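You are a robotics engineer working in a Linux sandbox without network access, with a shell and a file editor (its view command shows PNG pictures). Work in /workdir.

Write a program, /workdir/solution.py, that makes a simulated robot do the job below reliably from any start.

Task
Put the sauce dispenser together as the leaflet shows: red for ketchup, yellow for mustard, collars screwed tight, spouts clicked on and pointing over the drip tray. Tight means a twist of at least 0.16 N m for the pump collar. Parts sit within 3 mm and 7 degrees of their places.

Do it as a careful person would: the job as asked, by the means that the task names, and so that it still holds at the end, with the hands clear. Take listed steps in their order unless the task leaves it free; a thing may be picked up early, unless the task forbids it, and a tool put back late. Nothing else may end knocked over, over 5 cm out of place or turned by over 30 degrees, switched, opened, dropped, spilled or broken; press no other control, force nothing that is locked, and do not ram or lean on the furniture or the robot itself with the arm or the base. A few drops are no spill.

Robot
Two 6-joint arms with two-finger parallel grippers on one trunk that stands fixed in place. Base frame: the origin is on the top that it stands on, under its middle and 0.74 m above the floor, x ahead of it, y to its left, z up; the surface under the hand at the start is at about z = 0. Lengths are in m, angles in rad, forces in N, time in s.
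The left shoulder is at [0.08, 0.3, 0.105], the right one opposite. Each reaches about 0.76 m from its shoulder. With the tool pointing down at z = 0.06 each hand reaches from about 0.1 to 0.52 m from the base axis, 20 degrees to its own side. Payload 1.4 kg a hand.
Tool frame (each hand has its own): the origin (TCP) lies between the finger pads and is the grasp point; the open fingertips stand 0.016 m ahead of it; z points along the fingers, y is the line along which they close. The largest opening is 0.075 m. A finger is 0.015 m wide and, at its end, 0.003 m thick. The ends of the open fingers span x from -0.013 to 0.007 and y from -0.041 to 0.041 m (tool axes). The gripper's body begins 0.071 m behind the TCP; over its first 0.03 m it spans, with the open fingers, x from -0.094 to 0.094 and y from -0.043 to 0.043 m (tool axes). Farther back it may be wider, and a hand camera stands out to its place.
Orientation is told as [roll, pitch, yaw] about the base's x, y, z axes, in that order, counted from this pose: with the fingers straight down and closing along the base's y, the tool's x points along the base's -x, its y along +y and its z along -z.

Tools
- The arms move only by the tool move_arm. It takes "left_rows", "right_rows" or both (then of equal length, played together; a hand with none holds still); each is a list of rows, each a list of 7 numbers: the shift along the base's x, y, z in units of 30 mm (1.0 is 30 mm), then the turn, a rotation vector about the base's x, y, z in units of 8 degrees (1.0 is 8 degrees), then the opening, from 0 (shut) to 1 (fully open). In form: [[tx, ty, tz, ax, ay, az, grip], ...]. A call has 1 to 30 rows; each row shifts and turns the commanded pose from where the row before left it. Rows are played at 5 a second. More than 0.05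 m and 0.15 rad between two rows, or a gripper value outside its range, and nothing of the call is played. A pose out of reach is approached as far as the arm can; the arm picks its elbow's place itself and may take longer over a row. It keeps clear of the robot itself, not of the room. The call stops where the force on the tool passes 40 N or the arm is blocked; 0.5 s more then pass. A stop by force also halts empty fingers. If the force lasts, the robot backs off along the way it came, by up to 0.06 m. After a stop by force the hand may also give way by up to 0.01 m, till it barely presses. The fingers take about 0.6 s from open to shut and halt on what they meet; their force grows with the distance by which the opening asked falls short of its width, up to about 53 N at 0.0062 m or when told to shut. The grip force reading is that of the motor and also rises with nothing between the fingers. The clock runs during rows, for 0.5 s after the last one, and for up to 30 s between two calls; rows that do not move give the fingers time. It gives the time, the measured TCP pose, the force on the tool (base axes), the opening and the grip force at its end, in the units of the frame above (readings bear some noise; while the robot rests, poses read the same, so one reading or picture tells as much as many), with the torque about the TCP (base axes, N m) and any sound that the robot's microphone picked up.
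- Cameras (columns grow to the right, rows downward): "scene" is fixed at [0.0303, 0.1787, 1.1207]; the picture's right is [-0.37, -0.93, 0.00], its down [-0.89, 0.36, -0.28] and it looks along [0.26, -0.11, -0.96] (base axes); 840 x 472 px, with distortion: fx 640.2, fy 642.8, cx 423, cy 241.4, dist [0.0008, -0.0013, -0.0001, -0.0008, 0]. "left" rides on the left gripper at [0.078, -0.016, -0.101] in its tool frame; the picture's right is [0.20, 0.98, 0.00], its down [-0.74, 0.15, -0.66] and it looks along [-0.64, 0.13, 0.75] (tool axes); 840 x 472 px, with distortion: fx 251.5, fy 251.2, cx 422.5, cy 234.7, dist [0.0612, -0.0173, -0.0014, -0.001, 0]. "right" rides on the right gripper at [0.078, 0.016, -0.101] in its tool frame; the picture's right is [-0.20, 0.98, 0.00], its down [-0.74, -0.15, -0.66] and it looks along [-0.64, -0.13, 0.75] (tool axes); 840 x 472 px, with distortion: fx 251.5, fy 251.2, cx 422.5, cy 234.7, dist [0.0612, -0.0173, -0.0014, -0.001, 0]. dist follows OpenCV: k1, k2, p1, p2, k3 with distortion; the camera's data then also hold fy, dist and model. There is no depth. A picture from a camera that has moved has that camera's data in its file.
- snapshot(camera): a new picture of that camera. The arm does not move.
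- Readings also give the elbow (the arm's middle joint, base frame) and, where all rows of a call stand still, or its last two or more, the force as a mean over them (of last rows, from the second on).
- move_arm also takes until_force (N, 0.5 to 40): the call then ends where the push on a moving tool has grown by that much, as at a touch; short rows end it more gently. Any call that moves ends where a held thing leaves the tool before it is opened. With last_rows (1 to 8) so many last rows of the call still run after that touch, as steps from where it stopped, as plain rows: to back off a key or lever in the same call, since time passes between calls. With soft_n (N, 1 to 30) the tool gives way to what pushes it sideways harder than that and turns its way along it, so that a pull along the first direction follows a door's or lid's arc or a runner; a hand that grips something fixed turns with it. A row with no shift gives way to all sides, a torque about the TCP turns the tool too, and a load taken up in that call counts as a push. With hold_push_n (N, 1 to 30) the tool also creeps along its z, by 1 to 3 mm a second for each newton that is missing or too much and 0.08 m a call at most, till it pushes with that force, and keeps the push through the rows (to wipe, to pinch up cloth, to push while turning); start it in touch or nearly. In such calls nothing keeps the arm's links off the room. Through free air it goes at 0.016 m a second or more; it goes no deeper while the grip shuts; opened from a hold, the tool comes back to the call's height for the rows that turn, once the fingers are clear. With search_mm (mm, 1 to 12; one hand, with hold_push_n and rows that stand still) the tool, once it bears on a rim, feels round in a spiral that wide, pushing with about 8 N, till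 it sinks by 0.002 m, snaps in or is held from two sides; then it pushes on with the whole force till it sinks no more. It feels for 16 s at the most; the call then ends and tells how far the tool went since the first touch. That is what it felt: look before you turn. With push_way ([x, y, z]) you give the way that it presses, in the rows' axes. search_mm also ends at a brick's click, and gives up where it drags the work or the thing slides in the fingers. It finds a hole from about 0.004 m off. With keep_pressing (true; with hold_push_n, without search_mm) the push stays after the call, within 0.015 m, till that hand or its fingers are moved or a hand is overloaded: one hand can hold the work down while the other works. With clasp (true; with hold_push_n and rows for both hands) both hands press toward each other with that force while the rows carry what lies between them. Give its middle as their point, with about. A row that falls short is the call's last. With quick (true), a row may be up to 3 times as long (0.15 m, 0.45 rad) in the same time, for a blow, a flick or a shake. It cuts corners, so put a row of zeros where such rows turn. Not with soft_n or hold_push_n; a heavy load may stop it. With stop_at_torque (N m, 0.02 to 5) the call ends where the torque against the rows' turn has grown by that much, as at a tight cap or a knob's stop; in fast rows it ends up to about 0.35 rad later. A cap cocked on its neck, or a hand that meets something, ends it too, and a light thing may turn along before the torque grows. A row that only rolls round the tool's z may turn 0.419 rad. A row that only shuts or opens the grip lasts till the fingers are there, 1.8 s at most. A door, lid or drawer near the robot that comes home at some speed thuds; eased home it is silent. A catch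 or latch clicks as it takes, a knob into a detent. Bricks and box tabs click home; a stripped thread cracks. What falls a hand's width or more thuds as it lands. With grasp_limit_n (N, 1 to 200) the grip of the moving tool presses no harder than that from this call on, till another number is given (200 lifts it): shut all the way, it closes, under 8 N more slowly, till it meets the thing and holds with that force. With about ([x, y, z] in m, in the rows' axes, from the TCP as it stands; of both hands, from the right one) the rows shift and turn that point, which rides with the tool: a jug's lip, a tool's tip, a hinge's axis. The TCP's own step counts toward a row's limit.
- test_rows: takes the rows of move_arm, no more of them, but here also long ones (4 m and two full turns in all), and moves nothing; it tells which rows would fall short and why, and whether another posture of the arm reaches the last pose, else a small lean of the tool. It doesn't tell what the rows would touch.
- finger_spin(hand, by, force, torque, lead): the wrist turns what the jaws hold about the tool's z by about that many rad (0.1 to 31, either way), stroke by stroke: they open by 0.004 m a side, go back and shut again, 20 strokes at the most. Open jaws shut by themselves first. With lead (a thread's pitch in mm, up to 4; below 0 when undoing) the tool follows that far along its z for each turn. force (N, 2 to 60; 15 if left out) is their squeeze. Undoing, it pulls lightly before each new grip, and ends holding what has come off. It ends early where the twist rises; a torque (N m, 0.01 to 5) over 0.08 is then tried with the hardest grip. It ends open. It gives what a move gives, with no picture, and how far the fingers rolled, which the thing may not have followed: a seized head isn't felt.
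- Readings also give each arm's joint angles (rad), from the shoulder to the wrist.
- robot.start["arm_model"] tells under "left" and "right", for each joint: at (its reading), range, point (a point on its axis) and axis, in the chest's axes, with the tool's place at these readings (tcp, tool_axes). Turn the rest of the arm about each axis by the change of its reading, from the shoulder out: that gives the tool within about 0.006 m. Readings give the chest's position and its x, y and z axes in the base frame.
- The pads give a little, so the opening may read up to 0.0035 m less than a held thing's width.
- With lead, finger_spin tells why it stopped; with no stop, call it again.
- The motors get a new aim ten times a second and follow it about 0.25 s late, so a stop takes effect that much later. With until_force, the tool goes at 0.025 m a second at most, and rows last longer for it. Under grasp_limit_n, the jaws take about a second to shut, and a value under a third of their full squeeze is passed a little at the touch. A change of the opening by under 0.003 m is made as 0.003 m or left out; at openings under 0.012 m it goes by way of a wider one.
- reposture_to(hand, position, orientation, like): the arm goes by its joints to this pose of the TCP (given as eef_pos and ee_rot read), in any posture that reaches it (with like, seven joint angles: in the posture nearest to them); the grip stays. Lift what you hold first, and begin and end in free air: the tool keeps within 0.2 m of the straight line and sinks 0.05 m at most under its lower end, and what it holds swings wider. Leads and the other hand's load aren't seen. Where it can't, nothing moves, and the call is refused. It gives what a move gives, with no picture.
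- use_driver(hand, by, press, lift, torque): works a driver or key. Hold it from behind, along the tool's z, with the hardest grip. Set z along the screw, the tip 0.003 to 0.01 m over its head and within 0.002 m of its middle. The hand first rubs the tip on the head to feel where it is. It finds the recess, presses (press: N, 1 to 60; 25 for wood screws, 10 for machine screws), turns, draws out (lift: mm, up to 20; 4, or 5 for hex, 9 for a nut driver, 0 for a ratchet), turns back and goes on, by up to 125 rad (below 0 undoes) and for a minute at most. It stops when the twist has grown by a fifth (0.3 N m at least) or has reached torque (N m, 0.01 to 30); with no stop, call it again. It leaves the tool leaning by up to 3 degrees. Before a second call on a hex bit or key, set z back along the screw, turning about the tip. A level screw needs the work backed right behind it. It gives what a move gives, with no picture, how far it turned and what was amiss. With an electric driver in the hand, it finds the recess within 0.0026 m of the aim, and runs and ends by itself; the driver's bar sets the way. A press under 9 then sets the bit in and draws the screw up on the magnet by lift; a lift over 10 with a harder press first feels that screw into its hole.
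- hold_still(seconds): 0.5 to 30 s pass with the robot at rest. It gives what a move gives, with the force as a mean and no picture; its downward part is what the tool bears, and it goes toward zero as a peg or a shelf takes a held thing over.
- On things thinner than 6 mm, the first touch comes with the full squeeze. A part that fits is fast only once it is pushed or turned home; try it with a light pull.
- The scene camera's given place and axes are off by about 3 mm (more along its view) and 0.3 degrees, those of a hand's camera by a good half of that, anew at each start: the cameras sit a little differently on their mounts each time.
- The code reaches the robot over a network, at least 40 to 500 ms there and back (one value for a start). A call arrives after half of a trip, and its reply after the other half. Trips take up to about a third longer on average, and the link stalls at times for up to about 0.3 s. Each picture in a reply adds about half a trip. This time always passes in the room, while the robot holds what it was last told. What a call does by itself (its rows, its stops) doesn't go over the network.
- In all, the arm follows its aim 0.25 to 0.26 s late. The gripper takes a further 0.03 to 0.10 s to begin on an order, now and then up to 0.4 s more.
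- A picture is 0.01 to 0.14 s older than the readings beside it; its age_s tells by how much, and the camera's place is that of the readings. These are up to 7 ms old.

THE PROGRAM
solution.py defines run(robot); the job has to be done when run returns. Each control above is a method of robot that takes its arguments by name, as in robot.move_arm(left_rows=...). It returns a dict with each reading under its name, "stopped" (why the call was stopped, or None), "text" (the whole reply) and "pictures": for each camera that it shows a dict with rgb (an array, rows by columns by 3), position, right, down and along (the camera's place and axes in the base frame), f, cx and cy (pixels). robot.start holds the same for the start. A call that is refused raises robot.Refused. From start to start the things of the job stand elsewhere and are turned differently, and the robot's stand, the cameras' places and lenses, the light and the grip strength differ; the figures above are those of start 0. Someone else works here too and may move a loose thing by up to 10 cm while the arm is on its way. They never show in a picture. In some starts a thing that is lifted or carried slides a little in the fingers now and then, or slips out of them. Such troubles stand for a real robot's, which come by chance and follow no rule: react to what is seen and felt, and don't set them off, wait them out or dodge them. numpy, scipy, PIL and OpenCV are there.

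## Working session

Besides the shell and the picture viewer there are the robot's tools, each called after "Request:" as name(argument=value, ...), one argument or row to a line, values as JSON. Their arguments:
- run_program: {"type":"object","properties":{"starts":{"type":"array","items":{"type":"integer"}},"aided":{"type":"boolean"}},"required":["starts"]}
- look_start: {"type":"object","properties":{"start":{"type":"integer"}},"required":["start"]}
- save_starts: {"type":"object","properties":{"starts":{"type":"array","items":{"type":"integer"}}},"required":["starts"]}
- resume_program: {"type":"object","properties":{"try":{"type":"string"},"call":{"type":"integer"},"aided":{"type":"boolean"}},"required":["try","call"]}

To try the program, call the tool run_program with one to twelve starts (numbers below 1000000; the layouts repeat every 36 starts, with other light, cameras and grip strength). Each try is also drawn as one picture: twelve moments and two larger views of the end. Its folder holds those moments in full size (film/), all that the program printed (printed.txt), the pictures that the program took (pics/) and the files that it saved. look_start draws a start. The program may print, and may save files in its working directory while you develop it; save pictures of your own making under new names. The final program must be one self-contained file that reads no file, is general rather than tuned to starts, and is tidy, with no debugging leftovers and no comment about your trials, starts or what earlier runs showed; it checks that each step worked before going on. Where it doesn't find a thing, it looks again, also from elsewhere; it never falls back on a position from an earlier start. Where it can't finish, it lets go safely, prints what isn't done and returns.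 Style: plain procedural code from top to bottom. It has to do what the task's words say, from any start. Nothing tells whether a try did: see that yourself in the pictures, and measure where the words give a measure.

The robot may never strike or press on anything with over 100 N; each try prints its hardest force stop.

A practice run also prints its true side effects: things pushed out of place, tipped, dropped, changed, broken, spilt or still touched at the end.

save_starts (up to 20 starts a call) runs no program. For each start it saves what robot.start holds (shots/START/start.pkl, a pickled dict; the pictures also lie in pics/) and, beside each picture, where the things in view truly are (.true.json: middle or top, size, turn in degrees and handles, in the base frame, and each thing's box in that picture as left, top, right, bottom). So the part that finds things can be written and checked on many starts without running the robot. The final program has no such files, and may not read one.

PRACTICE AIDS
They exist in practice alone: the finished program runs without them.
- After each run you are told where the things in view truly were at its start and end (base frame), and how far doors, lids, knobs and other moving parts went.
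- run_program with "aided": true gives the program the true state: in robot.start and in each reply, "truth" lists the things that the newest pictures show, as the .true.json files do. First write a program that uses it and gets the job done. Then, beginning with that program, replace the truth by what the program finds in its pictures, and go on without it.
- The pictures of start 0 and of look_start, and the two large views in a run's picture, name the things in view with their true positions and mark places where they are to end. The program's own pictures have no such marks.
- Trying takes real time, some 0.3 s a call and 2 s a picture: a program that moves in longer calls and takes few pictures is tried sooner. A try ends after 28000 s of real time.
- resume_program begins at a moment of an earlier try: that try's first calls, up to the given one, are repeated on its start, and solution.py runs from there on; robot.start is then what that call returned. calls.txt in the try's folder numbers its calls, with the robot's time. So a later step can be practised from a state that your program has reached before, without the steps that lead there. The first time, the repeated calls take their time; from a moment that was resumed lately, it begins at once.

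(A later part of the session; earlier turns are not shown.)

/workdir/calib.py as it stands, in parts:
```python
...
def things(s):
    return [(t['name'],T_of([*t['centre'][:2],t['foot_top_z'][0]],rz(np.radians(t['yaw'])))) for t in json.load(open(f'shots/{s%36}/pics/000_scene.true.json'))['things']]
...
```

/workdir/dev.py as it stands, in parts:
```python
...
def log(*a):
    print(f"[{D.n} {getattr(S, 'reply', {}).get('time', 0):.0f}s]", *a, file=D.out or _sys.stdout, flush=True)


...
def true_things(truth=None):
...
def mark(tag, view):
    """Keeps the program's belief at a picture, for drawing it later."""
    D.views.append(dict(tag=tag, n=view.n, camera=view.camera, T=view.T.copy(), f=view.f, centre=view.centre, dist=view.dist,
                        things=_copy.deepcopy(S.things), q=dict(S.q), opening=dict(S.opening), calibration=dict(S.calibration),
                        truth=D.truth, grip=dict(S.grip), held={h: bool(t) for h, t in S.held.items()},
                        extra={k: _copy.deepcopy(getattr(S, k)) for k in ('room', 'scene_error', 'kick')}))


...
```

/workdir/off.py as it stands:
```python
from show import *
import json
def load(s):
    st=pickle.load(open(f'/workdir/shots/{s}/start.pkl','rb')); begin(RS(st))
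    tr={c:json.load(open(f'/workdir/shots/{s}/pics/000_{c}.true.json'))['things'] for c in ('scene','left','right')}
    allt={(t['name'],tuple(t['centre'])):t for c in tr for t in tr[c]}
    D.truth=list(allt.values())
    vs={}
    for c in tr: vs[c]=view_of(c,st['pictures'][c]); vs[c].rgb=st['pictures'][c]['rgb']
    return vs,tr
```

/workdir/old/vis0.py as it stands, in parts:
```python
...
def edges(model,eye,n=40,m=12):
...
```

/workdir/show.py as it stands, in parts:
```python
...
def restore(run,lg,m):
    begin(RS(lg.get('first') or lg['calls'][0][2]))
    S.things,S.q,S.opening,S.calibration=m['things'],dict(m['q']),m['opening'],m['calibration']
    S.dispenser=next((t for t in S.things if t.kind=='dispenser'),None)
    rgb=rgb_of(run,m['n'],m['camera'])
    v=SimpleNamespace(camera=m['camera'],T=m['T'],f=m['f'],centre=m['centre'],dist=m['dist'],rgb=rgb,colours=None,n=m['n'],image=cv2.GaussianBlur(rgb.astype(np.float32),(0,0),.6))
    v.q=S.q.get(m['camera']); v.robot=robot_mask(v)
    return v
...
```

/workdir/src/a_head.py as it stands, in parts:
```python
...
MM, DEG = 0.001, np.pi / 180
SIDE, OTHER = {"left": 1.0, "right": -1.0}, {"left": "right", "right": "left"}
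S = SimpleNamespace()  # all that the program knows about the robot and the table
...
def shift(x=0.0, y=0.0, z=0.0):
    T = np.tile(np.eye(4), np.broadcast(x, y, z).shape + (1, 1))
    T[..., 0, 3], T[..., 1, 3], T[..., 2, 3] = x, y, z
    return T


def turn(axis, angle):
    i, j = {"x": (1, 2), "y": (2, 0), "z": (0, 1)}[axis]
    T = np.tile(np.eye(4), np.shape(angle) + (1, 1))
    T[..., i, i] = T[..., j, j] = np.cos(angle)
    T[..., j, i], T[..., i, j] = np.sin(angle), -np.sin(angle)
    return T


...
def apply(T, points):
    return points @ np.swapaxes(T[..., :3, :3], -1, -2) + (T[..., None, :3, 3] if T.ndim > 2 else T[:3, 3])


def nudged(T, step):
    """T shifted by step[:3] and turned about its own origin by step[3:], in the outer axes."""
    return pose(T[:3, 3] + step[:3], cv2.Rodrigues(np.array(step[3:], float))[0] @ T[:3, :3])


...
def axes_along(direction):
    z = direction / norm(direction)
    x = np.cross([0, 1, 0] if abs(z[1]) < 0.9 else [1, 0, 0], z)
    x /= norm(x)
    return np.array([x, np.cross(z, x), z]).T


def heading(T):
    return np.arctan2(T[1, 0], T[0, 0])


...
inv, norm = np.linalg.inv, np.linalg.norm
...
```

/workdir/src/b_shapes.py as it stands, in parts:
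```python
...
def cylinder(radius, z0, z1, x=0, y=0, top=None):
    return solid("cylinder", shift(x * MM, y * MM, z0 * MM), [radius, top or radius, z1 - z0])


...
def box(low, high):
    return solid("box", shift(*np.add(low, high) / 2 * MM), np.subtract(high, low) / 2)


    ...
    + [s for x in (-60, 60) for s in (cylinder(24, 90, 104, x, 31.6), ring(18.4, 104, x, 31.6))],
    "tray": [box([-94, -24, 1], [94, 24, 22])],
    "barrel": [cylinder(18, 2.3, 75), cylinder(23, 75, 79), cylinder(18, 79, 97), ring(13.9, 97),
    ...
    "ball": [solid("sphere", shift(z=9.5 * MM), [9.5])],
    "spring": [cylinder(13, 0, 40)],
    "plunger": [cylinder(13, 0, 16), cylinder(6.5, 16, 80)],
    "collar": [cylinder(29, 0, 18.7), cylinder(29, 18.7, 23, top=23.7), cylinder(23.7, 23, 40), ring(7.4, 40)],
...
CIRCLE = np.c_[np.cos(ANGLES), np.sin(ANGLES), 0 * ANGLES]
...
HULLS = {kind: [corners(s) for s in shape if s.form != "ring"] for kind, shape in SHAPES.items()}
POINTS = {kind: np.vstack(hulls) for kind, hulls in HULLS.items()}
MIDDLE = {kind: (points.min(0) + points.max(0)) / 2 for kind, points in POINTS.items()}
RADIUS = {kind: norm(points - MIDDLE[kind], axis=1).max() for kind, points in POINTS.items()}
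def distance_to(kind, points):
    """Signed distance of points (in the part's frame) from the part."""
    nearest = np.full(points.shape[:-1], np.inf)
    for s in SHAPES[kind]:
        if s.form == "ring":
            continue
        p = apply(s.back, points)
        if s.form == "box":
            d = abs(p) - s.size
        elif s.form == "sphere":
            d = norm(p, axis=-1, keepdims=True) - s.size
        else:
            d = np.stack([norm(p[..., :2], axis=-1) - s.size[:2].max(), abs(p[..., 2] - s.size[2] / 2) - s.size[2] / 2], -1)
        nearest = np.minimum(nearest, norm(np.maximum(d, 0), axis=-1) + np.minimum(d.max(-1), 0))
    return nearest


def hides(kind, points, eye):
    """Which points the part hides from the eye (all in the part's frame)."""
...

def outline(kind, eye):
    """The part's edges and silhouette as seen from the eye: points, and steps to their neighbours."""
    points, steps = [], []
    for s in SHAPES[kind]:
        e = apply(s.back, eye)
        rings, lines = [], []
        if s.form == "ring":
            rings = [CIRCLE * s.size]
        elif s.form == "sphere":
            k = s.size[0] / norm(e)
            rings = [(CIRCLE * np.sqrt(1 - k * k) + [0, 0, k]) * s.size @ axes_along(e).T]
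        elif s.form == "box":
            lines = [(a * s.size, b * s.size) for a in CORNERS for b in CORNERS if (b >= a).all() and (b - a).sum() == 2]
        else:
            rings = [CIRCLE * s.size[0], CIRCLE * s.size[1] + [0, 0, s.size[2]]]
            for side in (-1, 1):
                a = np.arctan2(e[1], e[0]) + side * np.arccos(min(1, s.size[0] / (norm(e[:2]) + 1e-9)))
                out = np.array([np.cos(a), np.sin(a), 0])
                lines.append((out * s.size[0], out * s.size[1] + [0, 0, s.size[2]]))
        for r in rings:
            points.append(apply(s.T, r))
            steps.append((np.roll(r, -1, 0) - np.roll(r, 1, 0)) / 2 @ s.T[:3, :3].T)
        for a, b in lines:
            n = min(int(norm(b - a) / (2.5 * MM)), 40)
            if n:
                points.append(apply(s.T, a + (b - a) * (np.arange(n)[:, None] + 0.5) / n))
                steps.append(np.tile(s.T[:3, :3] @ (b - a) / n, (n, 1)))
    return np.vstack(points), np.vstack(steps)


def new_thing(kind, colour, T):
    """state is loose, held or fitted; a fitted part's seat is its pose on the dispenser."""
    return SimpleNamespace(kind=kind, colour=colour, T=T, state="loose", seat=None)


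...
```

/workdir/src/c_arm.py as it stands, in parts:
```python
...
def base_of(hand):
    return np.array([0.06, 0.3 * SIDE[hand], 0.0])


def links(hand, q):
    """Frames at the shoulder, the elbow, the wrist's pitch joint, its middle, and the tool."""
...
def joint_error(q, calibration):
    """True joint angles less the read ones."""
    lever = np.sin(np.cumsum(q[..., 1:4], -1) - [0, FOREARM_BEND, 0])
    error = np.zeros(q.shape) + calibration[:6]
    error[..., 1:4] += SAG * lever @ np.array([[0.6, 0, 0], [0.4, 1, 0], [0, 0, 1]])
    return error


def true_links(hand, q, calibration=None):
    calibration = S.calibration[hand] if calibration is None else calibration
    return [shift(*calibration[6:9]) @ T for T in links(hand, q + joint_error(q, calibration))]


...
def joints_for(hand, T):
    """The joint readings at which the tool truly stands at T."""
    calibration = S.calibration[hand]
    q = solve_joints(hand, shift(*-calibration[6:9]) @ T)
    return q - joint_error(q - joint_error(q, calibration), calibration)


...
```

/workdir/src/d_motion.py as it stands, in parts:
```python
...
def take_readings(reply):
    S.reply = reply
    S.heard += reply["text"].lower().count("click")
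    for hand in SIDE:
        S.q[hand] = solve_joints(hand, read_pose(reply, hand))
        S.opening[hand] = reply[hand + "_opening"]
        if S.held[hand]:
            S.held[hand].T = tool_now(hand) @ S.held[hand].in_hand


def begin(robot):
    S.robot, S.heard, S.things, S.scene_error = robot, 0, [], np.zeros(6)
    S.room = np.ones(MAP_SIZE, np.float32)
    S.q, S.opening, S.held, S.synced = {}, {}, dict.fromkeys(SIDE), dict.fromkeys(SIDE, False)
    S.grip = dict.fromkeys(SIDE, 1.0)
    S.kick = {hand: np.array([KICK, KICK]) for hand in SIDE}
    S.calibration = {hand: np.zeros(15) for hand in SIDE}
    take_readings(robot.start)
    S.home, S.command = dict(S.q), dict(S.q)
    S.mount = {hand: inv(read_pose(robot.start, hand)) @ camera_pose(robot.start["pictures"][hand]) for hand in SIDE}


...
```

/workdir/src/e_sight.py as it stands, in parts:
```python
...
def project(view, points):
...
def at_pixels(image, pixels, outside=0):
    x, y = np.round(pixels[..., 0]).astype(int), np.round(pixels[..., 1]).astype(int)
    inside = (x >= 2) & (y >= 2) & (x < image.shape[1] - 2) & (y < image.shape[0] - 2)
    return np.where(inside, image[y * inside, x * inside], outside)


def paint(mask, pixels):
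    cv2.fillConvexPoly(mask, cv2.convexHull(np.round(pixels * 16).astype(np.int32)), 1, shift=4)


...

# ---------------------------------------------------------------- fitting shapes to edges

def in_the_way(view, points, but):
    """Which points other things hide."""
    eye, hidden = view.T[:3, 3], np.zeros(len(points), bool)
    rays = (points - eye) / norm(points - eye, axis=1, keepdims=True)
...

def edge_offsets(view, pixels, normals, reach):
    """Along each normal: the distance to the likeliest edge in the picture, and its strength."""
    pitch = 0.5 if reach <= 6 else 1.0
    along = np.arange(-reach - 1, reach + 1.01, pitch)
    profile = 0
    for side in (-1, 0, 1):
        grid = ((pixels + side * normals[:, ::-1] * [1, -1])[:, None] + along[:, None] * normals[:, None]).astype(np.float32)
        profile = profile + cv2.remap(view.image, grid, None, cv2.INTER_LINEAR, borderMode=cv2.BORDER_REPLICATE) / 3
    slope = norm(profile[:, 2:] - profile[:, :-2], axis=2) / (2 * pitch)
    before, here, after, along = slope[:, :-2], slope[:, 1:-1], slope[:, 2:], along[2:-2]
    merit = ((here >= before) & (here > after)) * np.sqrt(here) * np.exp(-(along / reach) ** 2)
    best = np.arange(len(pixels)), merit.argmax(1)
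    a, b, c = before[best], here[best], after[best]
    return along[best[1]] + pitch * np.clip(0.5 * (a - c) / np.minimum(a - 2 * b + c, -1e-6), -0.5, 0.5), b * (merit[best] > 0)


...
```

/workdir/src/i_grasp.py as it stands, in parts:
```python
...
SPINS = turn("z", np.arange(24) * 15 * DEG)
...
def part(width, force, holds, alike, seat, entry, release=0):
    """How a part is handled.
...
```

```bash
cd /workdir && python - <<'E'
import re
s=open('src/b_shapes.py').read()
s=s.replace('''"tray": [box([-94, -24, 1], [94, 24, 22])],''','''"tray": [box([-93.6, -23.6, 19.2], [93.6, 23.6, 21.6]), box([-92, -22, 0.7], [92, 22, 19.2])],''')
s=s.replace('''"spring": [cylinder(13, 0, 40)],''','''"spring": [cylinder(12.8, 0.3, 39.7)],''')
s=s.replace('''"plunger": [cylinder(13, 0, 16), cylinder(6.5, 16, 80)],''','''"plunger": [cylinder(10.8, 0, 2.3, top=13), cylinder(13, 2.3, 16), cylinder(6.5, 16, 78), cylinder(6.5, 78, 80, top=4.7)],''')
s=s.replace('''        elif s.form == "sphere":
            k = s.size[0] / norm(e)
            rings = [(CIRCLE * np.sqrt(1 - k * k) + [0, 0, k]) * s.size @ axes_along(e).T]
''','''        elif s.form == "sphere":
            rings = [mirrored_horizon(e) * s.size]
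''')
s=s.replace('''def outline(kind, eye):''','''def mirrored_horizon(eye):
    """On a mirror ball of radius 1: the border of the part that doesn't show the table."""
    normals = eye / norm(eye) + CIRCLE
    return normals / norm(normals, axis=1, keepdims=True)


def outline(kind, eye):''')
s=s.replace('''    return SimpleNamespace(kind=kind, colour=colour, T=T, state="loose", seat=None)''','''    return SimpleNamespace(kind=kind, colour=colour, T=T, state="loose", neck=None)''').replace("a fitted part's seat is its pose on the dispenser","neck tells where a fitted part sits")
open('src/b_shapes.py','w').write(s)

s=open('src/c_arm.py').read()
s=s.replace('''    return [shift(*calibration[6:9]) @ T for T in links(hand, q + joint_error(q, calibration))]''','''    base = S.slack[hand] @ shift(*calibration[6:9])
    return [base @ T for T in links(hand, q + joint_error(q, calibration))]''')
s=s.replace("shift(*-calibration[6:9]) @ T)","shift(*-calibration[6:9]) @ inv(S.slack[hand]) @ T)")
open('src/c_arm.py','w').write(s)

s=open('src/d_motion.py').read()
s=s.replace('''    S.heard += reply["text"].lower().count("click")''','''    S.snaps += "snap" in reply["text"] or "click" in reply["text"]''')
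s=s.replace("S.robot, S.heard,","S.robot, S.snaps,")
s=s.replace('''    S.calibration = {hand: np.zeros(15) for hand in SIDE}
''','''    S.calibration = {hand: np.zeros(15) for hand in SIDE}
    S.slack = {hand: np.eye(4) for hand in SIDE}  # what the last picture showed of an arm's remaining error
''')
open('src/d_motion.py','w').write(s)

s=open('src/e_sight.py').read()
a=s.index("def edge_offsets"); 
s=s[:a]+'''def edge_offsets(view, pixels, normals, reach, outermost):
    """Along each normal: the distance to the likeliest edge in the picture, and its strength."""
    pitch = 0.5 if reach <= 6 else 1.0
    along = np.arange(-reach - 1, reach + 1.01, pitch)
    profile = 0
    for side in (-1, 0, 1):
        grid = ((pixels + side * normals[:, ::-1] * [1, -1])[:, None] + along[:, None] * normals[:, None]).astype(np.float32)
        profile = profile + cv2.remap(view.image, grid, None, cv2.INTER_LINEAR, borderMode=cv2.BORDER_REPLICATE) / 3
    slope = norm(profile[:, 2:] - profile[:, :-2], axis=2) / (2 * pitch)
    before, here, after, along = slope[:, :-2], slope[:, 1:-1], slope[:, 2:], along[2:-2]
    merit = ((here >= before) & (here > after)) * np.sqrt(here)
    merit = np.minimum(merit, 3) * np.exp(along / 2 / reach) if outermost else merit * np.exp(-(along / reach) ** 2)
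    best = np.arange(len(pixels)), merit.argmax(1)
    a, b, c = before[best], here[best], after[best]
    return along[best[1]] + pitch * np.clip(0.5 * (a - c) / np.minimum(a - 2 * b + c, -1e-6), -0.5, 0.5), b * (merit[best] > 0)


def edge_terms(view, thing, pivot, reach):
    """For the thing's visible edges: how they move as it shifts and turns about the pivot, and where the picture has them."""
    eye = apply(inv(thing.T), view.T[:3, 3])
    local, steps = outline(thing.kind, eye)
    points = apply(thing.T, local)
    pixels = project(view, points)
    seen = ~at_pixels(view.robot, pixels, True)
    if seen.sum() < 8:
        return None
    tangents = (project(view, points + 0.1 * steps @ thing.T[:3, :3].T) - pixels) * 10
    length = norm(tangents, axis=1) + 1e-9
    normals = tangents[:, ::-1] * [1, -1] / length[:, None]
    normals *= np.sign(((pixels - pixels.mean(0)) * normals).sum(1, keepdims=True))
    if thing.kind in ("tray",) + SHINY:
        seen &= (pixels @ normals.T).max(0) - (pixels * normals).sum(1) < 1.5
    seen[seen] = ~hides(thing.kind, local[seen], eye)
    seen[seen] = ~in_the_way(view, points[seen], thing)
    if seen.sum() < 8:
        return None
    points, pixels, normals = points[seen], pixels[seen], normals[seen]
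    pull = np.stack([((project(view, points + 1e-5 * e) - pixels) * normals).sum(1) / 1e-5 for e in np.eye(3)], 1)
    offsets, strength = edge_offsets(view, pixels, normals, reach, thing.kind in SHINY)
    return SimpleNamespace(J=np.c_[pull, np.cross(points - pivot, pull)], offsets=offsets, strength=strength,
                           points=points, pixels=pixels, normals=normals, spacing=np.minimum(length[seen] / 3, 1))


def confirmed(found):
    """The share of the expected edges that the picture shows."""
    return sum(t.spacing @ ((abs(t.offsets) < 0.9) & (t.strength > 2.5)) for t in found) / (1 + sum(t.spacing.sum() for t in found))


def robust(terms, residuals, reach):
    return terms.spacing * np.minimum(terms.strength / 8, 1) ** 2 / 0.6 ** 2 / (1 + (residuals / (0.35 * reach)) ** 2) ** 2


def refine(view, things, frame, doubt, start=np.zeros(6), reaches=(5, 3, 2, 2)):
    """The motion that lays the things, moved as one, over the picture's edges.

    doubt is the spread of its shift (mm) and turn (degrees) in the frame's axes, about the
    frame's origin. Also gives the share of the expected edges that the picture then confirms.
    """
    axes = np.kron(np.eye(2), frame[:3, :3])
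    belief = axes @ np.diag(np.multiply(doubt, [MM] * 3 + [DEG] * 3) ** -2) @ axes.T
    moved, x, match = SimpleNamespace(**vars(view)), np.array(start), 0.0
    for reach in reaches:
        moved.T = frame @ inv(nudged(frame, x)) @ view.T
        found = [terms for terms in (edge_terms(moved, thing, frame[:3, 3], reach) for thing in things) if terms]
        if not found:
            break
        terms = SimpleNamespace(**{name: np.concatenate([getattr(t, name) for t in found]) for name in vars(found[0])})
        step = np.zeros(6)
        for _ in range(4):
            weighted = terms.J.T * robust(terms, terms.offsets - terms.J @ step, reach)
            step = np.linalg.solve(weighted @ terms.J + belief, weighted @ terms.offsets - belief @ x)
        x, match = x + step, confirmed([terms])
    return nudged(frame, x) @ inv(frame), match
'''
s=s.replace('''# ---------------------------------------------------------------- fitting shapes to edges
''','''# ---------------------------------------------------------------- fitting shapes to edges

SHINY = ("ball", "spring")  # only the outermost edges of these can be trusted

''')
open('src/e_sight.py','w').write(s)
s=open('dev.py').read()
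s=s.replace("('room', 'scene_error', 'kick')","('room', 'scene_error', 'kick', 'slack')")
open('dev.py','w').write(s)
s=open('show.py').read()
s=s.replace("    S.dispenser=next(","    vars(S).update(m.get('extra',{}))\n    S.dispenser=next(")
open('show.py','w').write(s)
E
cat > src/g_find.py <<'E'


# ---------------------------------------------------------------- finding things

WANTED = [("dispenser", None), ("tray", None), ("plunger", "red"), ("plunger", "yellow"), ("spout", "red"), ("spout", "yellow"),
          ("rest", None)] + [(kind, None) for kind in ("collar", "barrel", "spring", "ball") for _ in range(2)]
TONES = {"dispenser": "plain", "tray": "dark", "collar": "dark", "barrel": "light", "rest": "light", "spring": "plain", "ball": "plain"}
HEADINGS = {"dispenser": np.arange(0, 360, 15), "spout": np.arange(0, 360, 15), "tray": np.arange(0, 180, 15), "rest": np.arange(0, 180, 20)}
SEARCH_GRID = np.stack(np.meshgrid(np.arange(-0.1, 0.8, 0.003), np.arange(-0.8, 0.8, 0.003), [0], indexing="ij"), -1)[:, :, 0]
WORK_AREA = SEARCH_GRID[70:230:5, 100:440:5].reshape(-1, 3)


def ramp(values, low, high):
    return np.clip((values - low) / (high - low), 0, 1)


def tones(view):
    """For each tone, how much each pixel has it, as against the blue of the table."""
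    if view.tones is None:
        red, green, blue = np.moveaxis(np.log(view.image + 6), -1, 0)
        measures = np.array([red - blue, red - green, green - blue, (red + green + blue) / 3])
        pixels = project(view, WORK_AREA)
        pixels = pixels[~at_pixels(view.robot, pixels, True)]
        samples = np.array([at_pixels(m, pixels) for m in measures]) if len(pixels) > 30 else measures[:, ~view.robot]
        table = np.median(samples[:, samples[0] <= np.median(samples[0])], axis=1)
        warmth, redness, yellowness, brightness = measures - table[:, None, None]
        red, yellow = ramp(redness, 0.5, 0.8), ramp(yellowness, 0.55, 0.95)
        grey = 1 - np.maximum(red, yellow)
        dark = grey * ramp(-brightness, 0.2, 0.6) * ramp(warmth, 0.05, 0.2)
        other = np.maximum(ramp(warmth, 0.08, 0.28), ramp(-brightness, 0.6, 1.0))
        view.tones = {"red": red * (1 - yellow), "yellow": yellow, "other": other, "plain": grey * other, "dark": dark,
                      "light": grey * other * ramp(brightness, -0.5, 0.1)}
    return view.tones


def silhouettes(view, kind, T):
    """The pixels of the corners of each convex piece of a part."""
    if kind == "ball":
        centre = apply(T, MIDDLE[kind])
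        return [project(view, centre + mirrored_horizon(view.T[:3, 3] - centre) * MIDDLE[kind][2])]
    return [project(view, apply(T, hull)) for hull in HULLS[kind]]


def in_front(view, kind, T):
    return ((apply(T, POINTS[kind]) - view.T[:3, 3]) @ view.T[:3, 2]).min() > 0.015


def unexplained(view, but=None):
    """The pixels that show neither the robot nor a known thing."""
    mask = view.robot.astype(np.uint8)
    for thing in S.things:
        if thing is not but and in_front(view, thing.kind, thing.T):
            for pixels in silhouettes(view, thing.kind, thing.T):
                paint(mask, pixels)
    return cv2.dilate(mask, np.ones((3, 3))) == 0


def likeness(view, free, kind, colour, T):
    """How well the part's silhouette, in its tone, stands out from the table; and how much of it is in sight."""
    if not in_front(view, kind, T):
        return 0.0, 0.0
    pieces = silhouettes(view, kind, T)
    pixels = np.vstack(pieces)
    rim = int(np.clip(4 * MM * view.f[0] / norm(T[:3, 3] - view.T[:3, 3]), 2, 6))
    low, high = pixels.min(0).astype(int) - rim - 2, pixels.max(0).astype(int) + rim + 3
    (x0, y0), (x1, y1) = np.maximum(low, 0), np.minimum(high, free.shape[::-1])
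    if min(x1 - x0, y1 - y0) < 3 or (high - low).max() > 1200:
        return 0.0, 0.0
    mask = np.zeros((high - low)[::-1], np.uint8)
    for piece in pieces:
        paint(mask, piece - low)
    window, inner = np.s_[y0:y1, x0:x1], np.s_[y0 - low[1]:y1 - low[1], x0 - low[0]:x1 - low[0]]
    inside = (mask[inner] > 0) & free[window]
    around = (cv2.dilate(mask, np.ones((2 * rim + 1,) * 2)) > mask)[inner] & free[window]
    if min(inside.sum(), around.sum()) < 12:
        return 0.0, 0.0
    tone, other = tones(view)[colour or TONES[kind]][window], tones(view)["other"][window]
    return tone[inside].mean() - (0.6 * tone[around] + 0.4 * other[around]).mean(), inside.sum() / mask.sum()


def merit_of(view, free, kind, colour, T):
    score, share = likeness(view, free, kind, colour, T)
    return score * min(1, 0.4 + share)


def climb(view, free, kind, colour, T):
    """Shifts and turns the pose on the table till the silhouette fits best."""
    ways = np.diag([1, 1, 0, 0, 0, 1 / RADIUS[kind]])[[0, 1, 5] if kind in HEADINGS else [0, 1]]
    best = merit_of(view, free, kind, colour, T)
    for size in np.array([8, 4, 2, 1]) * MM:
        for _ in range(6):
            trials = [nudged(T, way * size) for way in np.vstack([ways, -ways])]
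            merits = [merit_of(view, free, kind, colour, trial) for trial in trials]
            if max(merits) <= best:
                break
            best, T = max(merits), trials[np.argmax(merits)]
    return T


def blobs(view, free, kind, colour, allowed):
    """Places on the table where a patch of the part's tone and about its size shows."""
    height = 0.09 if kind == "dispenser" else MIDDLE[kind][2]
    pixels = project(view, SEARCH_GRID + [0, 0, height]).astype(np.float32)
    tone, other = (cv2.remap(tones(view)[name] * free, pixels, None, cv2.INTER_LINEAR) for name in (colour or TONES[kind], "other"))
    size = np.ptp(POINTS[kind][:, :2], axis=0).min() / 0.003 * 0.3
    response = cv2.GaussianBlur(tone, (0, 0), size) - 0.7 * cv2.GaussianBlur(other, (0, 0), 2.5 * size)
    peaks = (response == cv2.dilate(response, np.ones((2 * int(size) + 3,) * 2))) & (response > 0.1) & allowed
    return SEARCH_GRID[peaks][np.argsort(-response[peaks])[:8]]


def sightings(view, free, kind, colour, allowed):
    """Poses at which the picture may show the part standing on the table."""
    found = []
    for place in blobs(view, free, kind, colour, allowed):
        poses = shift(*place) @ turn("z", HEADINGS.get(kind, np.zeros(1)) * DEG)
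        merits = np.array([merit_of(view, free, kind, colour, T) for T in poses])
        if merits.max() > 0.12:
            found.append(climb(view, free, kind, colour, poses[merits.argmax()]))
            if kind == "dispenser":
                found.append(climb(view, free, kind, colour, found[-1] @ SPINS[12]))
    return found


def fit_standing(view, thing, lift=0.01):
    """Fits a thing that stands on the table to the picture's edges. Gives the share confirmed."""
    doubt = [5, 5, lift, 0.01, 0.01, 5 if thing.kind in HEADINGS else 0.01]
    motion, match = refine(view, [thing], shift(*thing.T[:3, 3]), doubt)
    thing.T = motion @ thing.T
    return match
E
cat > t1.py <<'E'
from off import *
import time
res={}
for s in [int(a) for a in sys.argv[1:]] or range(36):
    vs,tr=load(s); v=vs['scene']; v.tones=None; t0=time.time(); out=[]
    allowed=np.minimum(*[norm(SEARCH_GRID-base_of(h),axis=2) for h in SIDE])<.72
    tt=true_things(tr['scene'])
    for kind,colour in WANTED:
        free=unexplained(v); c=[]
        for T in sightings(v,free,kind,colour,allowed):
            t=new_thing(kind,colour,T); m=0
            if kind not in SHINY: m=fit_standing(v,t)
            sc,sh=likeness(v,free,kind,colour,t.T)
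            e=min([(norm(t.T[:2,3]-T2[:2,3])+(.05*(abs(np.sin((heading(T2)-heading(t.T))/(2 if kind in('dispenser','spout') else 1)))>.15) if kind in HEADINGS else 0)) for k,T2,_ in tt if k==kind],default=1)
            c.append((sc*min(1,.4+sh)+m,sc,sh,m,e,t))
        c.sort(key=lambda x:-x[0])
        for x in c: res.setdefault(kind,[]).append((s,)+x[1:5])
        if c and c[0][4]<.015: S.things.append(c[0][5])
        elif sum(k==kind for k,_,_ in tt)>sum(t.kind==kind for t in S.things):
            vis=[round(likeness(v,free,kind,colour,T2)[1],2) for k,T2,_ in tt if k==kind]
            out.append((kind,colour,vis,np.round(c[0][1:5],2).tolist() if c else None))
    print(s,round(time.time()-t0,1),len(S.things),out,flush=True)
for k,r in res.items():
    r=np.array(r); g=r[:,4]<.015
    print(k,'true',g.sum(),'score',np.percentile(r[g,1],[0,10,50]).round(2),'match',np.percentile(r[g,3],[0,10,50]).round(2),'err',np.percentile(r[g,4]*1e3,[50,90,100]).round(1),'| false',(~g).sum(),np.percentile(r[~g,1],[50,90,100]).round(2) if (~g).any() else '',np.percentile(r[~g,3],[50,90,100]).round(2) if (~g).any() else '')
E
sed -i 's/colours=None/tones=None/' src/e_sight.py show.py; python t1.py
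```

```text
0 1.5 11 [('tray', None, [0.0], [0.24, 0.81, 0.35, 0.65]), ('barrel', None, [np.float64(0.17), np.float64(0.04)], [0.45, 0.75, 0.21, 0.45]), ('spring', None, [np.float64(1.0), np.float64(1.0)], [0.4, 1.0, 0.0, 0.36]), ('spring', None, [np.float64(1.0), np.float64(1.0)], [0.4, 1.0, 0.0, 0.36])]
1 2.3 9 [('tray', None, [np.float64(0.7)], [0.64, 0.64, 0.74, 1.06]), ('plunger', 'red', [0.0, np.float64(1.0)], [0.45, 1.0, 0.35, 0.16]), ('rest', None, [np.float64(0.44)], [0.3, 1.0, 0.62, 0.48]), ('spring', None, [np.float64(1.0), np.float64(0.1)], [0.42, 1.0, 0.0, 0.19]), ('ball', None, [np.float64(0.36), np.float64(1.0)], [0.45, 1.0, 0.0, 0.25])]
2 2.0 8 [('dispenser', None, [np.float64(0.45)], [0.6, 0.73, 0.46, 0.09]), ('spout', 'red', [np.float64(1.0), np.float64(1.0)], [0.47, 1.0, 0.57, 0.05]), ('spout', 'yellow', [np.float64(1.0), np.float64(1.0)], [0.43, 0.87, 0.61, 0.05]), ('barrel', None, [np.float64(0.79), np.float64(0.07)], [0.31, 1.0, 0.38, 0.13]), ('spring', None, [np.float64(0.08), 0.0], [0.41, 1.0, 0.0, 0.13]), ('ball', None, [0.0, np.float64(1.0)], [0.33, 0.95, 0.0, 0.31])]
3 1.7 3 [('dispenser', None, [np.float64(0.43)], [0.35, 0.6, 0.46, 0.75]), ('tray', None, [np.float64(0.68)], [0.39, 0.62, 0.83, 0.47]), ('plunger', 'red', [np.float64(1.0), 0.0], [0.24, 0.98, 0.52, 0.32]), ('plunger', 'yellow', [np.float64(1.0), 0.0], [0.3, 0.85, 0.38, 0.39]), ('spout', 'red', [np.float64(0.68), np.float64(0.25)], [0.76, 0.69, 0.65, 0.05]), ('spout', 'yellow', [np.float64(0.68), np.float64(0.25)], [0.61, 0.3, 0.75, 0.05]), ('rest', None, [np.float64(1.0)], [0.55, 1.0, 0.75, 0.02]), ('collar', None, [0.0, 0.0], [0.17, 1.0, 0.36, 0.32]), ('barrel', None, [np.float64(0.15), 0.0], [0.25, 1.0, 0.32, 0.22]), ('barrel', None, [np.float64(0.15), 0.0], [0.25, 1.0, 0.32, 0.22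]), ('spring', None, [0.0, np.float64(1.0)], [0.86, 0.53, 0.0, 0.23]), ('spring', None, [0.0, np.float64(1.0)], [0.86, 0.53, 0.0, 0.23])]
4 1.7 10 [('plunger', 'yellow', [np.float64(0.15), 0.0], [0.34, 1.0, 0.31, 0.29]), ('spout', 'red', [np.float64(0.17), np.float64(1.0)], [0.77, 0.16, 0.58, 0.05]), ('barrel', None, [np.float64(0.11), 0.0], [0.31, 1.0, 0.32, 0.28]), ('ball', None, [np.float64(1.0), np.float64(1.0)], [0.56, 0.96, 0.0, 0.46]), ('ball', None, [np.float64(1.0), np.float64(1.0)], [0.56, 0.96, 0.0, 0.46])]
5 2.1 10 [('tray', None, [np.float64(0.1)], [0.87, 0.26, 0.95, 1.15]), ('collar', None, [np.float64(0.01), 0.0], [0.66, 0.41, 0.66, 0.15]), ('barrel', None, [np.float64(0.02), np.float64(1.0)], [0.3, 1.0, 0.37, 0.33]), ('spring', None, [np.float64(0.37), np.float64(1.0)], [0.46, 0.72, 0.0, 0.1]), ('spring', None, [np.float64(0.37), np.float64(1.0)], [0.46, 0.72, 0.0, 0.1])]
6 1.7 11 [('tray', None, [np.float64(0.34)], [0.83, 0.42, 0.97, 1.1]), ('spout', 'red', [np.float64(1.0), np.float64(0.81)], [0.5, 1.0, 0.59, 0.05]), ('collar', None, [0.0, np.float64(0.02)], [0.76, 0.2, 0.71, 0.22]), ('spring', None, [np.float64(0.11), np.float64(1.0)], [0.41, 0.9, 0.0, 0.12])]
7 1.7 4 [('dispenser', None, [np.float64(0.4)], [0.42, 0.68, 0.27, 0.37]), ('tray', None, [np.float64(0.62)], [0.26, 0.61, 0.7, 0.85]), ('plunger', 'red', [np.float64(1.0), np.float64(1.0)], [0.19, 0.72, 0.33, 0.32]), ('spout', 'red', [np.float64(0.62), np.float64(0.02)], [0.67, 0.39, 0.9, 0.06]), ('spout', 'yellow', [np.float64(0.62), np.float64(0.02)], None), ('rest', None, [np.float64(0.52)], [0.66, 1.0, 0.65, 0.21]), ('collar', None, [0.0, np.float64(0.04)], [0.4, 0.49, 0.61, 0.2]), ('barrel', None, [np.float64(0.76), np.float64(1.0)], [0.46, 1.0, 0.3, 0.05]), ('barrel', None, [np.float64(0.76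), np.float64(1.0)], [0.46, 1.0, 0.3, 0.05]), ('spring', None, [np.float64(0.95), np.float64(0.05)], [0.5, 0.72, 0.0, 0.03]), ('ball', None, [np.float64(0.26), 0.0], [0.43, 0.86, 0.0, 0.24])]
8 1.8 7 [('tray', None, [np.float64(1.0)], [0.54, 1.0, 0.6, 0.05]), ('plunger', 'yellow', [0.0, 0.0], [0.35, 1.0, 0.51, 0.15]), ('spout', 'red', [np.float64(0.3), np.float64(1.0)], [0.25, 0.7, 0.42, 0.11]), ('spout', 'yellow', [np.float64(0.3), np.float64(1.0)], [0.54, 0.7, 0.72, 0.05]), ('barrel', None, [np.float64(1.0), 0.0], [0.34, 0.37, 0.66, 0.43]), ('spring', None, [np.float64(1.0), 0.0], [0.42, 1.0, 0.0, 0.34]), ('ball', None, [np.float64(1.0), np.float64(1.0)], [0.44, 1.0, 0.0, 0.82]), ('ball', None, [np.float64(1.0), np.float64(1.0)], [0.44, 1.0, 0.0, 0.82])]
9 2.1 8 [('dispenser', None, [np.float64(1.0)], [0.59, 1.0, 0.44, 0.07]), ('spout', 'red', [np.float64(0.16), np.float64(1.0)], [0.62, 0.14, 0.69, 0.06]), ('rest', None, [np.float64(0.42)], [0.59, 0.57, 0.8, 0.03]), ('collar', None, [np.float64(0.36), np.float64(0.02)], [0.31, 0.48, 0.24, 0.55]), ('spring', None, [np.float64(1.0), 0.0], [0.66, 0.61, 0.0, 0.09]), ('ball', None, [np.float64(1.0), np.float64(1.0)], [0.49, 0.92, 0.0, 0.27]), ('ball', None, [np.float64(1.0), np.float64(1.0)], [0.49, 0.92, 0.0, 0.27])]
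10 2.0 11 [('plunger', 'red', [np.float64(0.74), 0.0], [0.37, 1.0, 0.32, 0.2]), ('plunger', 'yellow', [np.float64(0.74), 0.0], None), ('spout', 'yellow', [0.0, 0.0], [0.24, 1.0, 0.26, 0.41]), ('collar', None, [0.0, 0.0], [0.25, 0.26, 0.48, 0.18])]
11 1.9 12 [('tray', None, [np.float64(0.42)], [0.47, 0.75, 0.63, 0.07]), ('barrel', None, [0.0, np.float64(0.12)], [0.34, 0.83, 0.5, 0.81])]
12 1.9 7 [('tray', None, [np.float64(0.49)], [0.67, 0.8, 0.94, 1.04]), ('spout', 'red', [np.float64(1.0), np.float64(1.0)], [0.61, 0.69, 0.68, 0.05]), ('spout', 'yellow', [np.float64(1.0), np.float64(1.0)], [0.46, 0.84, 0.71, 0.05]), ('collar', None, [np.float64(1.0), np.float64(0.04)], [0.47, 0.26, 0.61, 0.19]), ('barrel', None, [0.0, 0.0], [0.34, 1.0, 0.3, 0.15]), ('spring', None, [0.0, np.float64(0.14)], [0.68, 0.37, 0.0, 0.29]), ('ball', None, [np.float64(1.0), np.float64(1.0)], [0.44, 0.79, 0.0, 0.46]), ('ball', None, [np.float64(1.0), np.float64(1.0)], [0.44, 0.79, 0.0, 0.46])]
13 1.9 9 [('dispenser', None, [np.float64(0.5)], [0.66, 0.62, 0.4, 0.08]), ('tray', None, [np.float64(1.0)], [0.39, 1.0, 0.6, 0.06]), ('spout', 'yellow', [0.0, np.float64(1.0)], [0.41, 1.0, 0.66, 0.05]), ('spring', None, [np.float64(0.22), 0.0], [0.4, 1.0, 0.0, 0.17]), ('ball', None, [np.float64(1.0), np.float64(1.0)], [0.63, 0.94, 0.0, 0.11]), ('ball', None, [np.float64(1.0), np.float64(1.0)], [0.63, 0.94, 0.0, 0.11])]
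14 2.0 12 [('spout', 'yellow', [np.float64(0.04), np.float64(1.0)], [0.4, 0.92, 0.54, 0.05]), ('collar', None, [0.0, 0.0], [0.36, 0.41, 0.55, 0.13]), ('ball', None, [0.0, np.float64(0.37)], [0.61, 0.87, 0.0, 0.22])]
15 1.8 11 [('barrel', None, [np.float64(0.04), 0.0], [0.37, 0.65, 0.42, 0.14]), ('spring', None, [np.float64(1.0), 0.0], [0.72, 0.59, 0.0, 0.51]), ('ball', None, [np.float64(1.0), 0.0], [0.56, 0.95, 0.0, 0.26]), ('ball', None, [np.float64(1.0), 0.0], [0.56, 0.95, 0.0, 0.26])]
16 2.3 6 [('tray', None, [np.float64(0.62)], [0.51, 0.77, 0.59, 0.05]), ('plunger', 'red', [0.0, np.float64(1.0)], [0.39, 1.0, 0.37, 0.11]), ('spout', 'red', [np.float64(1.0), np.float64(1.0)], [0.63, 0.62, 0.71, 0.06]), ('collar', None, [0.0, np.float64(0.03)], [0.6, 1.0, 0.4, 0.3]), ('barrel', None, [np.float64(1.0), 0.0], [0.41, 0.76, 0.52, 0.44]), ('spring', None, [np.float64(1.0), np.float64(1.0)], [0.6, 0.66, 0.0, 0.3]), ('spring', None, [np.float64(1.0), np.float64(1.0)], [0.6, 0.66, 0.0, 0.3]), ('ball', None, [np.float64(1.0), np.float64(1.0)], [0.55, 1.0, 0.0, 0.14]), ('ball', None, [np.float64(1.0), np.float64(1.0)], [0.55, 1.0, 0.0, 0.14])]
17 2.0 9 [('plunger', 'yellow', [np.float64(0.22), 0.0], [0.38, 1.0, 0.33, 0.07]), ('spout', 'yellow', [np.float64(0.24), np.float64(1.0)], [0.47, 0.81, 0.67, 0.06]), ('barrel', None, [np.float64(0.41), np.float64(1.0)], [0.34, 1.0, 0.55, 0.71]), ('barrel', None, [np.float64(0.41), np.float64(1.0)], [0.34, 1.0, 0.55, 0.71]), ('spring', None, [0.0, np.float64(0.18)], [0.43, 0.61, 0.0, 0.2]), ('ball', None, [np.float64(1.0), 0.0], [0.65, 0.92, 0.0, 0.22])]
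18 1.9 9 [('plunger', 'yellow', [np.float64(0.11), 0.0], [0.32, 1.0, 0.25, 0.21]), ('spout', 'red', [np.float64(1.0), np.float64(1.0)], [0.65, 0.7, 0.64, 0.06]), ('collar', None, [np.float64(0.11), 0.0], [0.41, 0.57, 0.13, 0.32]), ('spring', None, [np.float64(1.0), np.float64(1.0)], [0.4, 0.63, 0.0, 0.42]), ('spring', None, [np.float64(1.0), np.float64(1.0)], [0.4, 0.63, 0.0, 0.42]), ('ball', None, [np.float64(1.0), np.float64(0.43)], [0.42, 1.0, 0.0, 0.06])]
19 1.9 10 [('tray', None, [np.float64(0.04)], [0.36, 0.95, 0.57, 1.07]), ('spout', 'red', [0.0, np.float64(1.0)], None), ('spring', None, [0.0, np.float64(1.0)], [0.44, 0.57, 0.0, 0.51]), ('ball', None, [np.float64(1.0), 0.0], [0.42, 1.0, 0.0, 0.26]), ('ball', None, [np.float64(1.0), 0.0], [0.42, 1.0, 0.0, 0.26])]
20 1.8 9 [('tray', None, [np.float64(0.71)], [0.61, 0.76, 0.71, 1.08]), ('spout', 'red', [np.float64(1.0), np.float64(1.0)], [0.54, 0.84, 0.53, 0.05]), ('barrel', None, [0.0, np.float64(0.3)], [0.34, 1.0, 0.54, 0.35]), ('barrel', None, [0.0, np.float64(0.3)], [0.34, 1.0, 0.54, 0.35]), ('ball', None, [np.float64(0.63), np.float64(0.9)], [0.51, 0.95, 0.0, 0.77]), ('ball', None, [np.float64(0.63), np.float64(0.9)], [0.51, 0.95, 0.0, 0.77])]
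21 1.8 9 [('tray', None, [0.0], [0.19, 1.0, 0.17, 0.63]), ('spout', 'yellow', [0.0, np.float64(0.37)], [0.64, 0.41, 0.57, 0.05]), ('rest', None, [np.float64(0.99)], [0.63, 0.84, 0.61, 0.02]), ('collar', None, [np.float64(0.04), 0.0], [0.18, 1.0, 0.57, 0.16]), ('barrel', None, [np.float64(1.0), 0.0], [0.38, 0.97, 0.32, 0.12]), ('spring', None, [np.float64(1.0), 0.0], [0.69, 0.47, 0.0, 0.53])]
22 1.9 8 [('dispenser', None, [np.float64(1.0)], [0.54, 1.0, 0.38, 0.07]), ('plunger', 'red', [0.0, np.float64(0.27)], [0.33, 0.14, 0.54, 0.03]), ('spout', 'red', [np.float64(0.1), np.float64(1.0)], None), ('rest', None, [0.0], [0.38, 1.0, 0.6, 0.47]), ('spring', None, [np.float64(1.0), np.float64(0.28)], [0.66, 0.59, 0.0, 0.26]), ('spring', None, [np.float64(1.0), np.float64(0.28)], [0.66, 0.59, 0.0, 0.26]), ('ball', None, [np.float64(0.45), 0.0], [0.5, 1.0, 0.0, 0.15])]
23 1.9 8 [('tray', None, [np.float64(0.18)], [0.43, 0.8, 0.63, 0.44]), ('spout', 'yellow', [0.0, np.float64(1.0)], [0.38, 1.0, 0.61, 0.05]), ('rest', None, [0.0], [0.41, 1.0, 0.58, 0.61]), ('spring', None, [np.float64(1.0), 0.0], [0.5, 0.94, 0.0, 0.47]), ('spring', None, [np.float64(1.0), 0.0], [0.5, 0.94, 0.0, 0.47]), ('ball', None, [np.float64(1.0), 0.0], [0.49, 0.85, 0.0, 0.26]), ('ball', None, [np.float64(1.0), 0.0], [0.49, 0.85, 0.0, 0.26])]
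24 1.7 9 [('tray', None, [np.float64(0.47)], [0.58, 0.65, 0.61, 0.04]), ('plunger', 'yellow', [0.0, 0.0], [0.38, 1.0, 0.41, 0.19]), ('spout', 'red', [np.float64(1.0), np.float64(1.0)], [0.62, 0.68, 0.68, 0.05]), ('barrel', None, [0.0, np.float64(0.03)], [0.36, 1.0, 0.29, 0.21]), ('spring', None, [np.float64(1.0), np.float64(0.07)], [0.41, 1.0, 0.0, 0.23]), ('ball', None, [0.0, np.float64(1.0)], [0.5, 1.0, 0.0, 0.48])]
25 1.9 8 [('tray', None, [np.float64(1.0)], [0.45, 1.0, 0.72, 0.06]), ('spout', 'red', [np.float64(1.0), np.float64(0.87)], [0.44, 1.0, 0.65, 0.05]), ('spout', 'yellow', [np.float64(1.0), np.float64(0.87)], [0.52, 0.53, 0.77, 0.05]), ('barrel', None, [0.0, np.float64(1.0)], [0.36, 1.0, 0.23, 0.34]), ('spring', None, [0.0, np.float64(1.0)], [0.44, 0.96, 0.0, 0.46]), ('spring', None, [0.0, np.float64(1.0)], [0.44, 0.96, 0.0, 0.46]), ('ball', None, [np.float64(1.0), 0.0], [0.57, 1.0, 0.0, 0.1])]
26 2.0 8 [('tray', None, [np.float64(0.98)], [0.7, 1.0, 0.84, 0.02]), ('spout', 'yellow', [np.float64(0.14), np.float64(1.0)], [0.44, 0.84, 0.61, 0.05]), ('barrel', None, [0.0, 0.0], [0.43, 0.6, 0.44, 0.2]), ('spring', None, [np.float64(1.0), np.float64(1.0)], [0.69, 0.65, 0.0, 0.28]), ('spring', None, [np.float64(1.0), np.float64(1.0)], [0.69, 0.65, 0.0, 0.28]), ('ball', None, [np.float64(1.0), np.float64(1.0)], [0.5, 1.0, 0.0, 0.59]), ('ball', None, [np.float64(1.0), np.float64(1.0)], [0.5, 1.0, 0.0, 0.59])]
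27 2.3 7 [('dispenser', None, [np.float64(1.0)], [0.68, 0.14, 0.82, 0.85]), ('spout', 'red', [0.0, np.float64(1.0)], None), ('collar', None, [np.float64(0.03), np.float64(0.09)], [0.6, 0.29, 0.41, 0.16]), ('barrel', None, [np.float64(1.0), np.float64(0.22)], [0.31, 1.0, 0.52, 0.51]), ('spring', None, [np.float64(1.0), np.float64(1.0)], [0.72, 0.64, 0.0, 0.3]), ('spring', None, [np.float64(1.0), np.float64(1.0)], [0.72, 0.64, 0.0, 0.3]), ('ball', None, [np.float64(1.0), np.float64(1.0)], [0.46, 1.0, 0.0, 0.05]), ('ball', None, [np.float64(1.0), np.float64(1.0)], [0.46, 1.0, 0.0, 0.05])]
28 2.1 8 [('dispenser', None, [np.float64(1.0)], [0.51, 1.0, 0.31, 0.07]), ('tray', None, [0.0], [0.38, 0.88, 0.66, 1.12]), ('plunger', 'red', [0.0, np.float64(0.18)], [0.37, 1.0, 0.37, 0.45]), ('plunger', 'yellow', [0.0, np.float64(0.18)], [0.37, 1.0, 0.31, 0.34]), ('spout', 'red', [np.float64(1.0), np.float64(1.0)], [0.47, 0.92, 0.59, 0.05]), ('collar', None, [0.0, 0.0], [0.19, 1.0, 0.37, 0.59]), ('ball', None, [0.0, np.float64(1.0)], [0.43, 1.0, 0.0, 0.28])]
29 2.1 9 [('tray', None, [np.float64(0.99)], [0.62, 0.78, 0.75, 0.06]), ('spout', 'red', [np.float64(0.23), np.float64(1.0)], [0.26, 0.48, 0.44, 0.11]), ('rest', None, [np.float64(0.25)], [0.73, 0.43, 0.9, 0.63]), ('spring', None, [np.float64(0.56), np.float64(0.12)], [0.76, 0.72, 0.0, 0.27]), ('ball', None, [0.0, np.float64(1.0)], [0.49, 1.0, 0.0, 0.15]), ('ball', None, [0.0, np.float64(1.0)], [0.49, 1.0, 0.0, 0.15])]
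30 2.2 12 [('rest', None, [np.float64(0.15)], [0.4, 1.0, 0.61, 0.22]), ('barrel', None, [0.0, np.float64(0.17)], [0.28, 0.64, 0.53, 0.72]), ('spring', None, [np.float64(0.56), np.float64(0.33)], [0.56, 0.6, 0.0, 0.02])]
31 1.9 9 [('tray', None, [np.float64(0.48)], [0.59, 0.63, 0.74, 0.03]), ('spout', 'red', [np.float64(0.17), np.float64(0.21)], [0.17, 0.54, 0.34, 0.11]), ('spout', 'yellow', [np.float64(0.17), np.float64(0.21)], None), ('collar', None, [np.float64(0.59), 0.0], [0.54, 1.0, 0.52, 0.37]), ('collar', None, [np.float64(0.59), 0.0], [0.54, 1.0, 0.52, 0.37]), ('barrel', None, [np.float64(0.05), 0.0], [0.31, 1.0, 0.59, 0.61])]
32 2.2 11 [('tray', None, [np.float64(1.0)], [0.55, 0.97, 0.61, 0.05]), ('spout', 'yellow', [np.float64(0.16), np.float64(1.0)], [0.43, 1.0, 0.59, 0.06]), ('barrel', None, [0.0, np.float64(0.04)], [0.29, 0.95, 0.35, 0.21]), ('spring', None, [0.0, np.float64(0.09)], [0.42, 1.0, 0.0, 0.16])]
33 1.9 7 [('dispenser', None, [np.float64(1.0)], [0.88, 0.35, 0.56, 0.4]), ('tray', None, [np.float64(1.0)], [0.45, 1.0, 0.44, 0.04]), ('spout', 'red', [np.float64(0.4), np.float64(1.0)], None), ('collar', None, [np.float64(0.1), 0.0], [0.51, 1.0, 0.38, 0.13]), ('barrel', None, [np.float64(1.0), np.float64(1.0)], [0.37, 0.65, 0.39, 0.38]), ('barrel', None, [np.float64(1.0), np.float64(1.0)], [0.37, 0.65, 0.39, 0.38]), ('ball', None, [np.float64(1.0), np.float64(1.0)], [0.31, 1.0, 0.0, 0.68]), ('ball', None, [np.float64(1.0), np.float64(1.0)], [0.31, 1.0, 0.0, 0.68])]
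34 1.9 10 [('tray', None, [np.float64(1.0)], [0.51, 1.0, 0.77, 0.06]), ('barrel', None, [np.float64(0.09), 0.0], [0.37, 1.0, 0.47, 0.21]), ('spring', None, [np.float64(1.0), np.float64(0.14)], [0.43, 1.0, 0.0, 0.3]), ('ball', None, [np.float64(1.0), np.float64(1.0)], [0.54, 1.0, 0.0, 0.31]), ('ball', None, [np.float64(1.0), np.float64(1.0)], [0.54, 1.0, 0.0, 0.31])]
35 1.9 13 [('dispenser', None, [np.float64(0.98)], [0.53, 0.94, 0.32, 0.06]), ('ball', None, [np.float64(0.32), 0.0], [0.42, 0.95, 0.0, 0.15])]
dispenser true 26 score [0.68 0.69 0.81] match [0.31 0.74 0.82] err [ 4.4  7.6 11.7] | false 432 [0.35 0.5  0.88] [0.3  0.45 0.82]
tray true 16 score [0.69 0.76 0.83] match [0.72 0.79 0.92] err [ 6.5 10.8 11.3] | false 209 [0.33 0.61 0.89] [0.45 0.73 0.97]
plunger true 59 score [0.22 0.47 0.59] match [0.42 0.76 0.81] err [ 4.4  8.1 10.7] | false 88 [0.35 0.45 0.54] [0.38 0.5  0.65]
spout true 37 score [0.5  0.51 0.59] match [0.56 0.7  0.76] err [ 5.2  9.  10.4] | false 79 [0.26 0.61 0.77] [0.43 0.68 0.9 ]
rest true 35 score [0.74 0.82 0.86] match [0.62 0.67 0.78] err [4.4 8.9 9.5] | false 222 [0.35 0.53 0.89] [0.51 0.66 0.9 ]
collar true 75 score [0.39 0.66 0.79] match [0.56 0.74 0.81] err [4.5 8.6 9.9] | false 328 [0.22 0.56 0.79] [0.31 0.49 0.71]
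barrel true 55 score [0.25 0.56 0.68] match [0.6  0.78 0.85] err [ 5.   8.9 13.3] | false 295 [0.29 0.36 0.54] [0.31 0.46 0.66]
spring true 50 score [0.49 0.55 0.67] match [0. 0. 0.] err [ 3.2  6.4 10.2] | false 404 [0.38 0.49 0.86] [0. 0. 0.]
ball true 39 score [0.62 0.64 0.8 ] match [0. 0. 0.] err [ 4.1  8.9 10.8] | false 252 [0.4  0.51 0.65] [0. 0. 0.]
```

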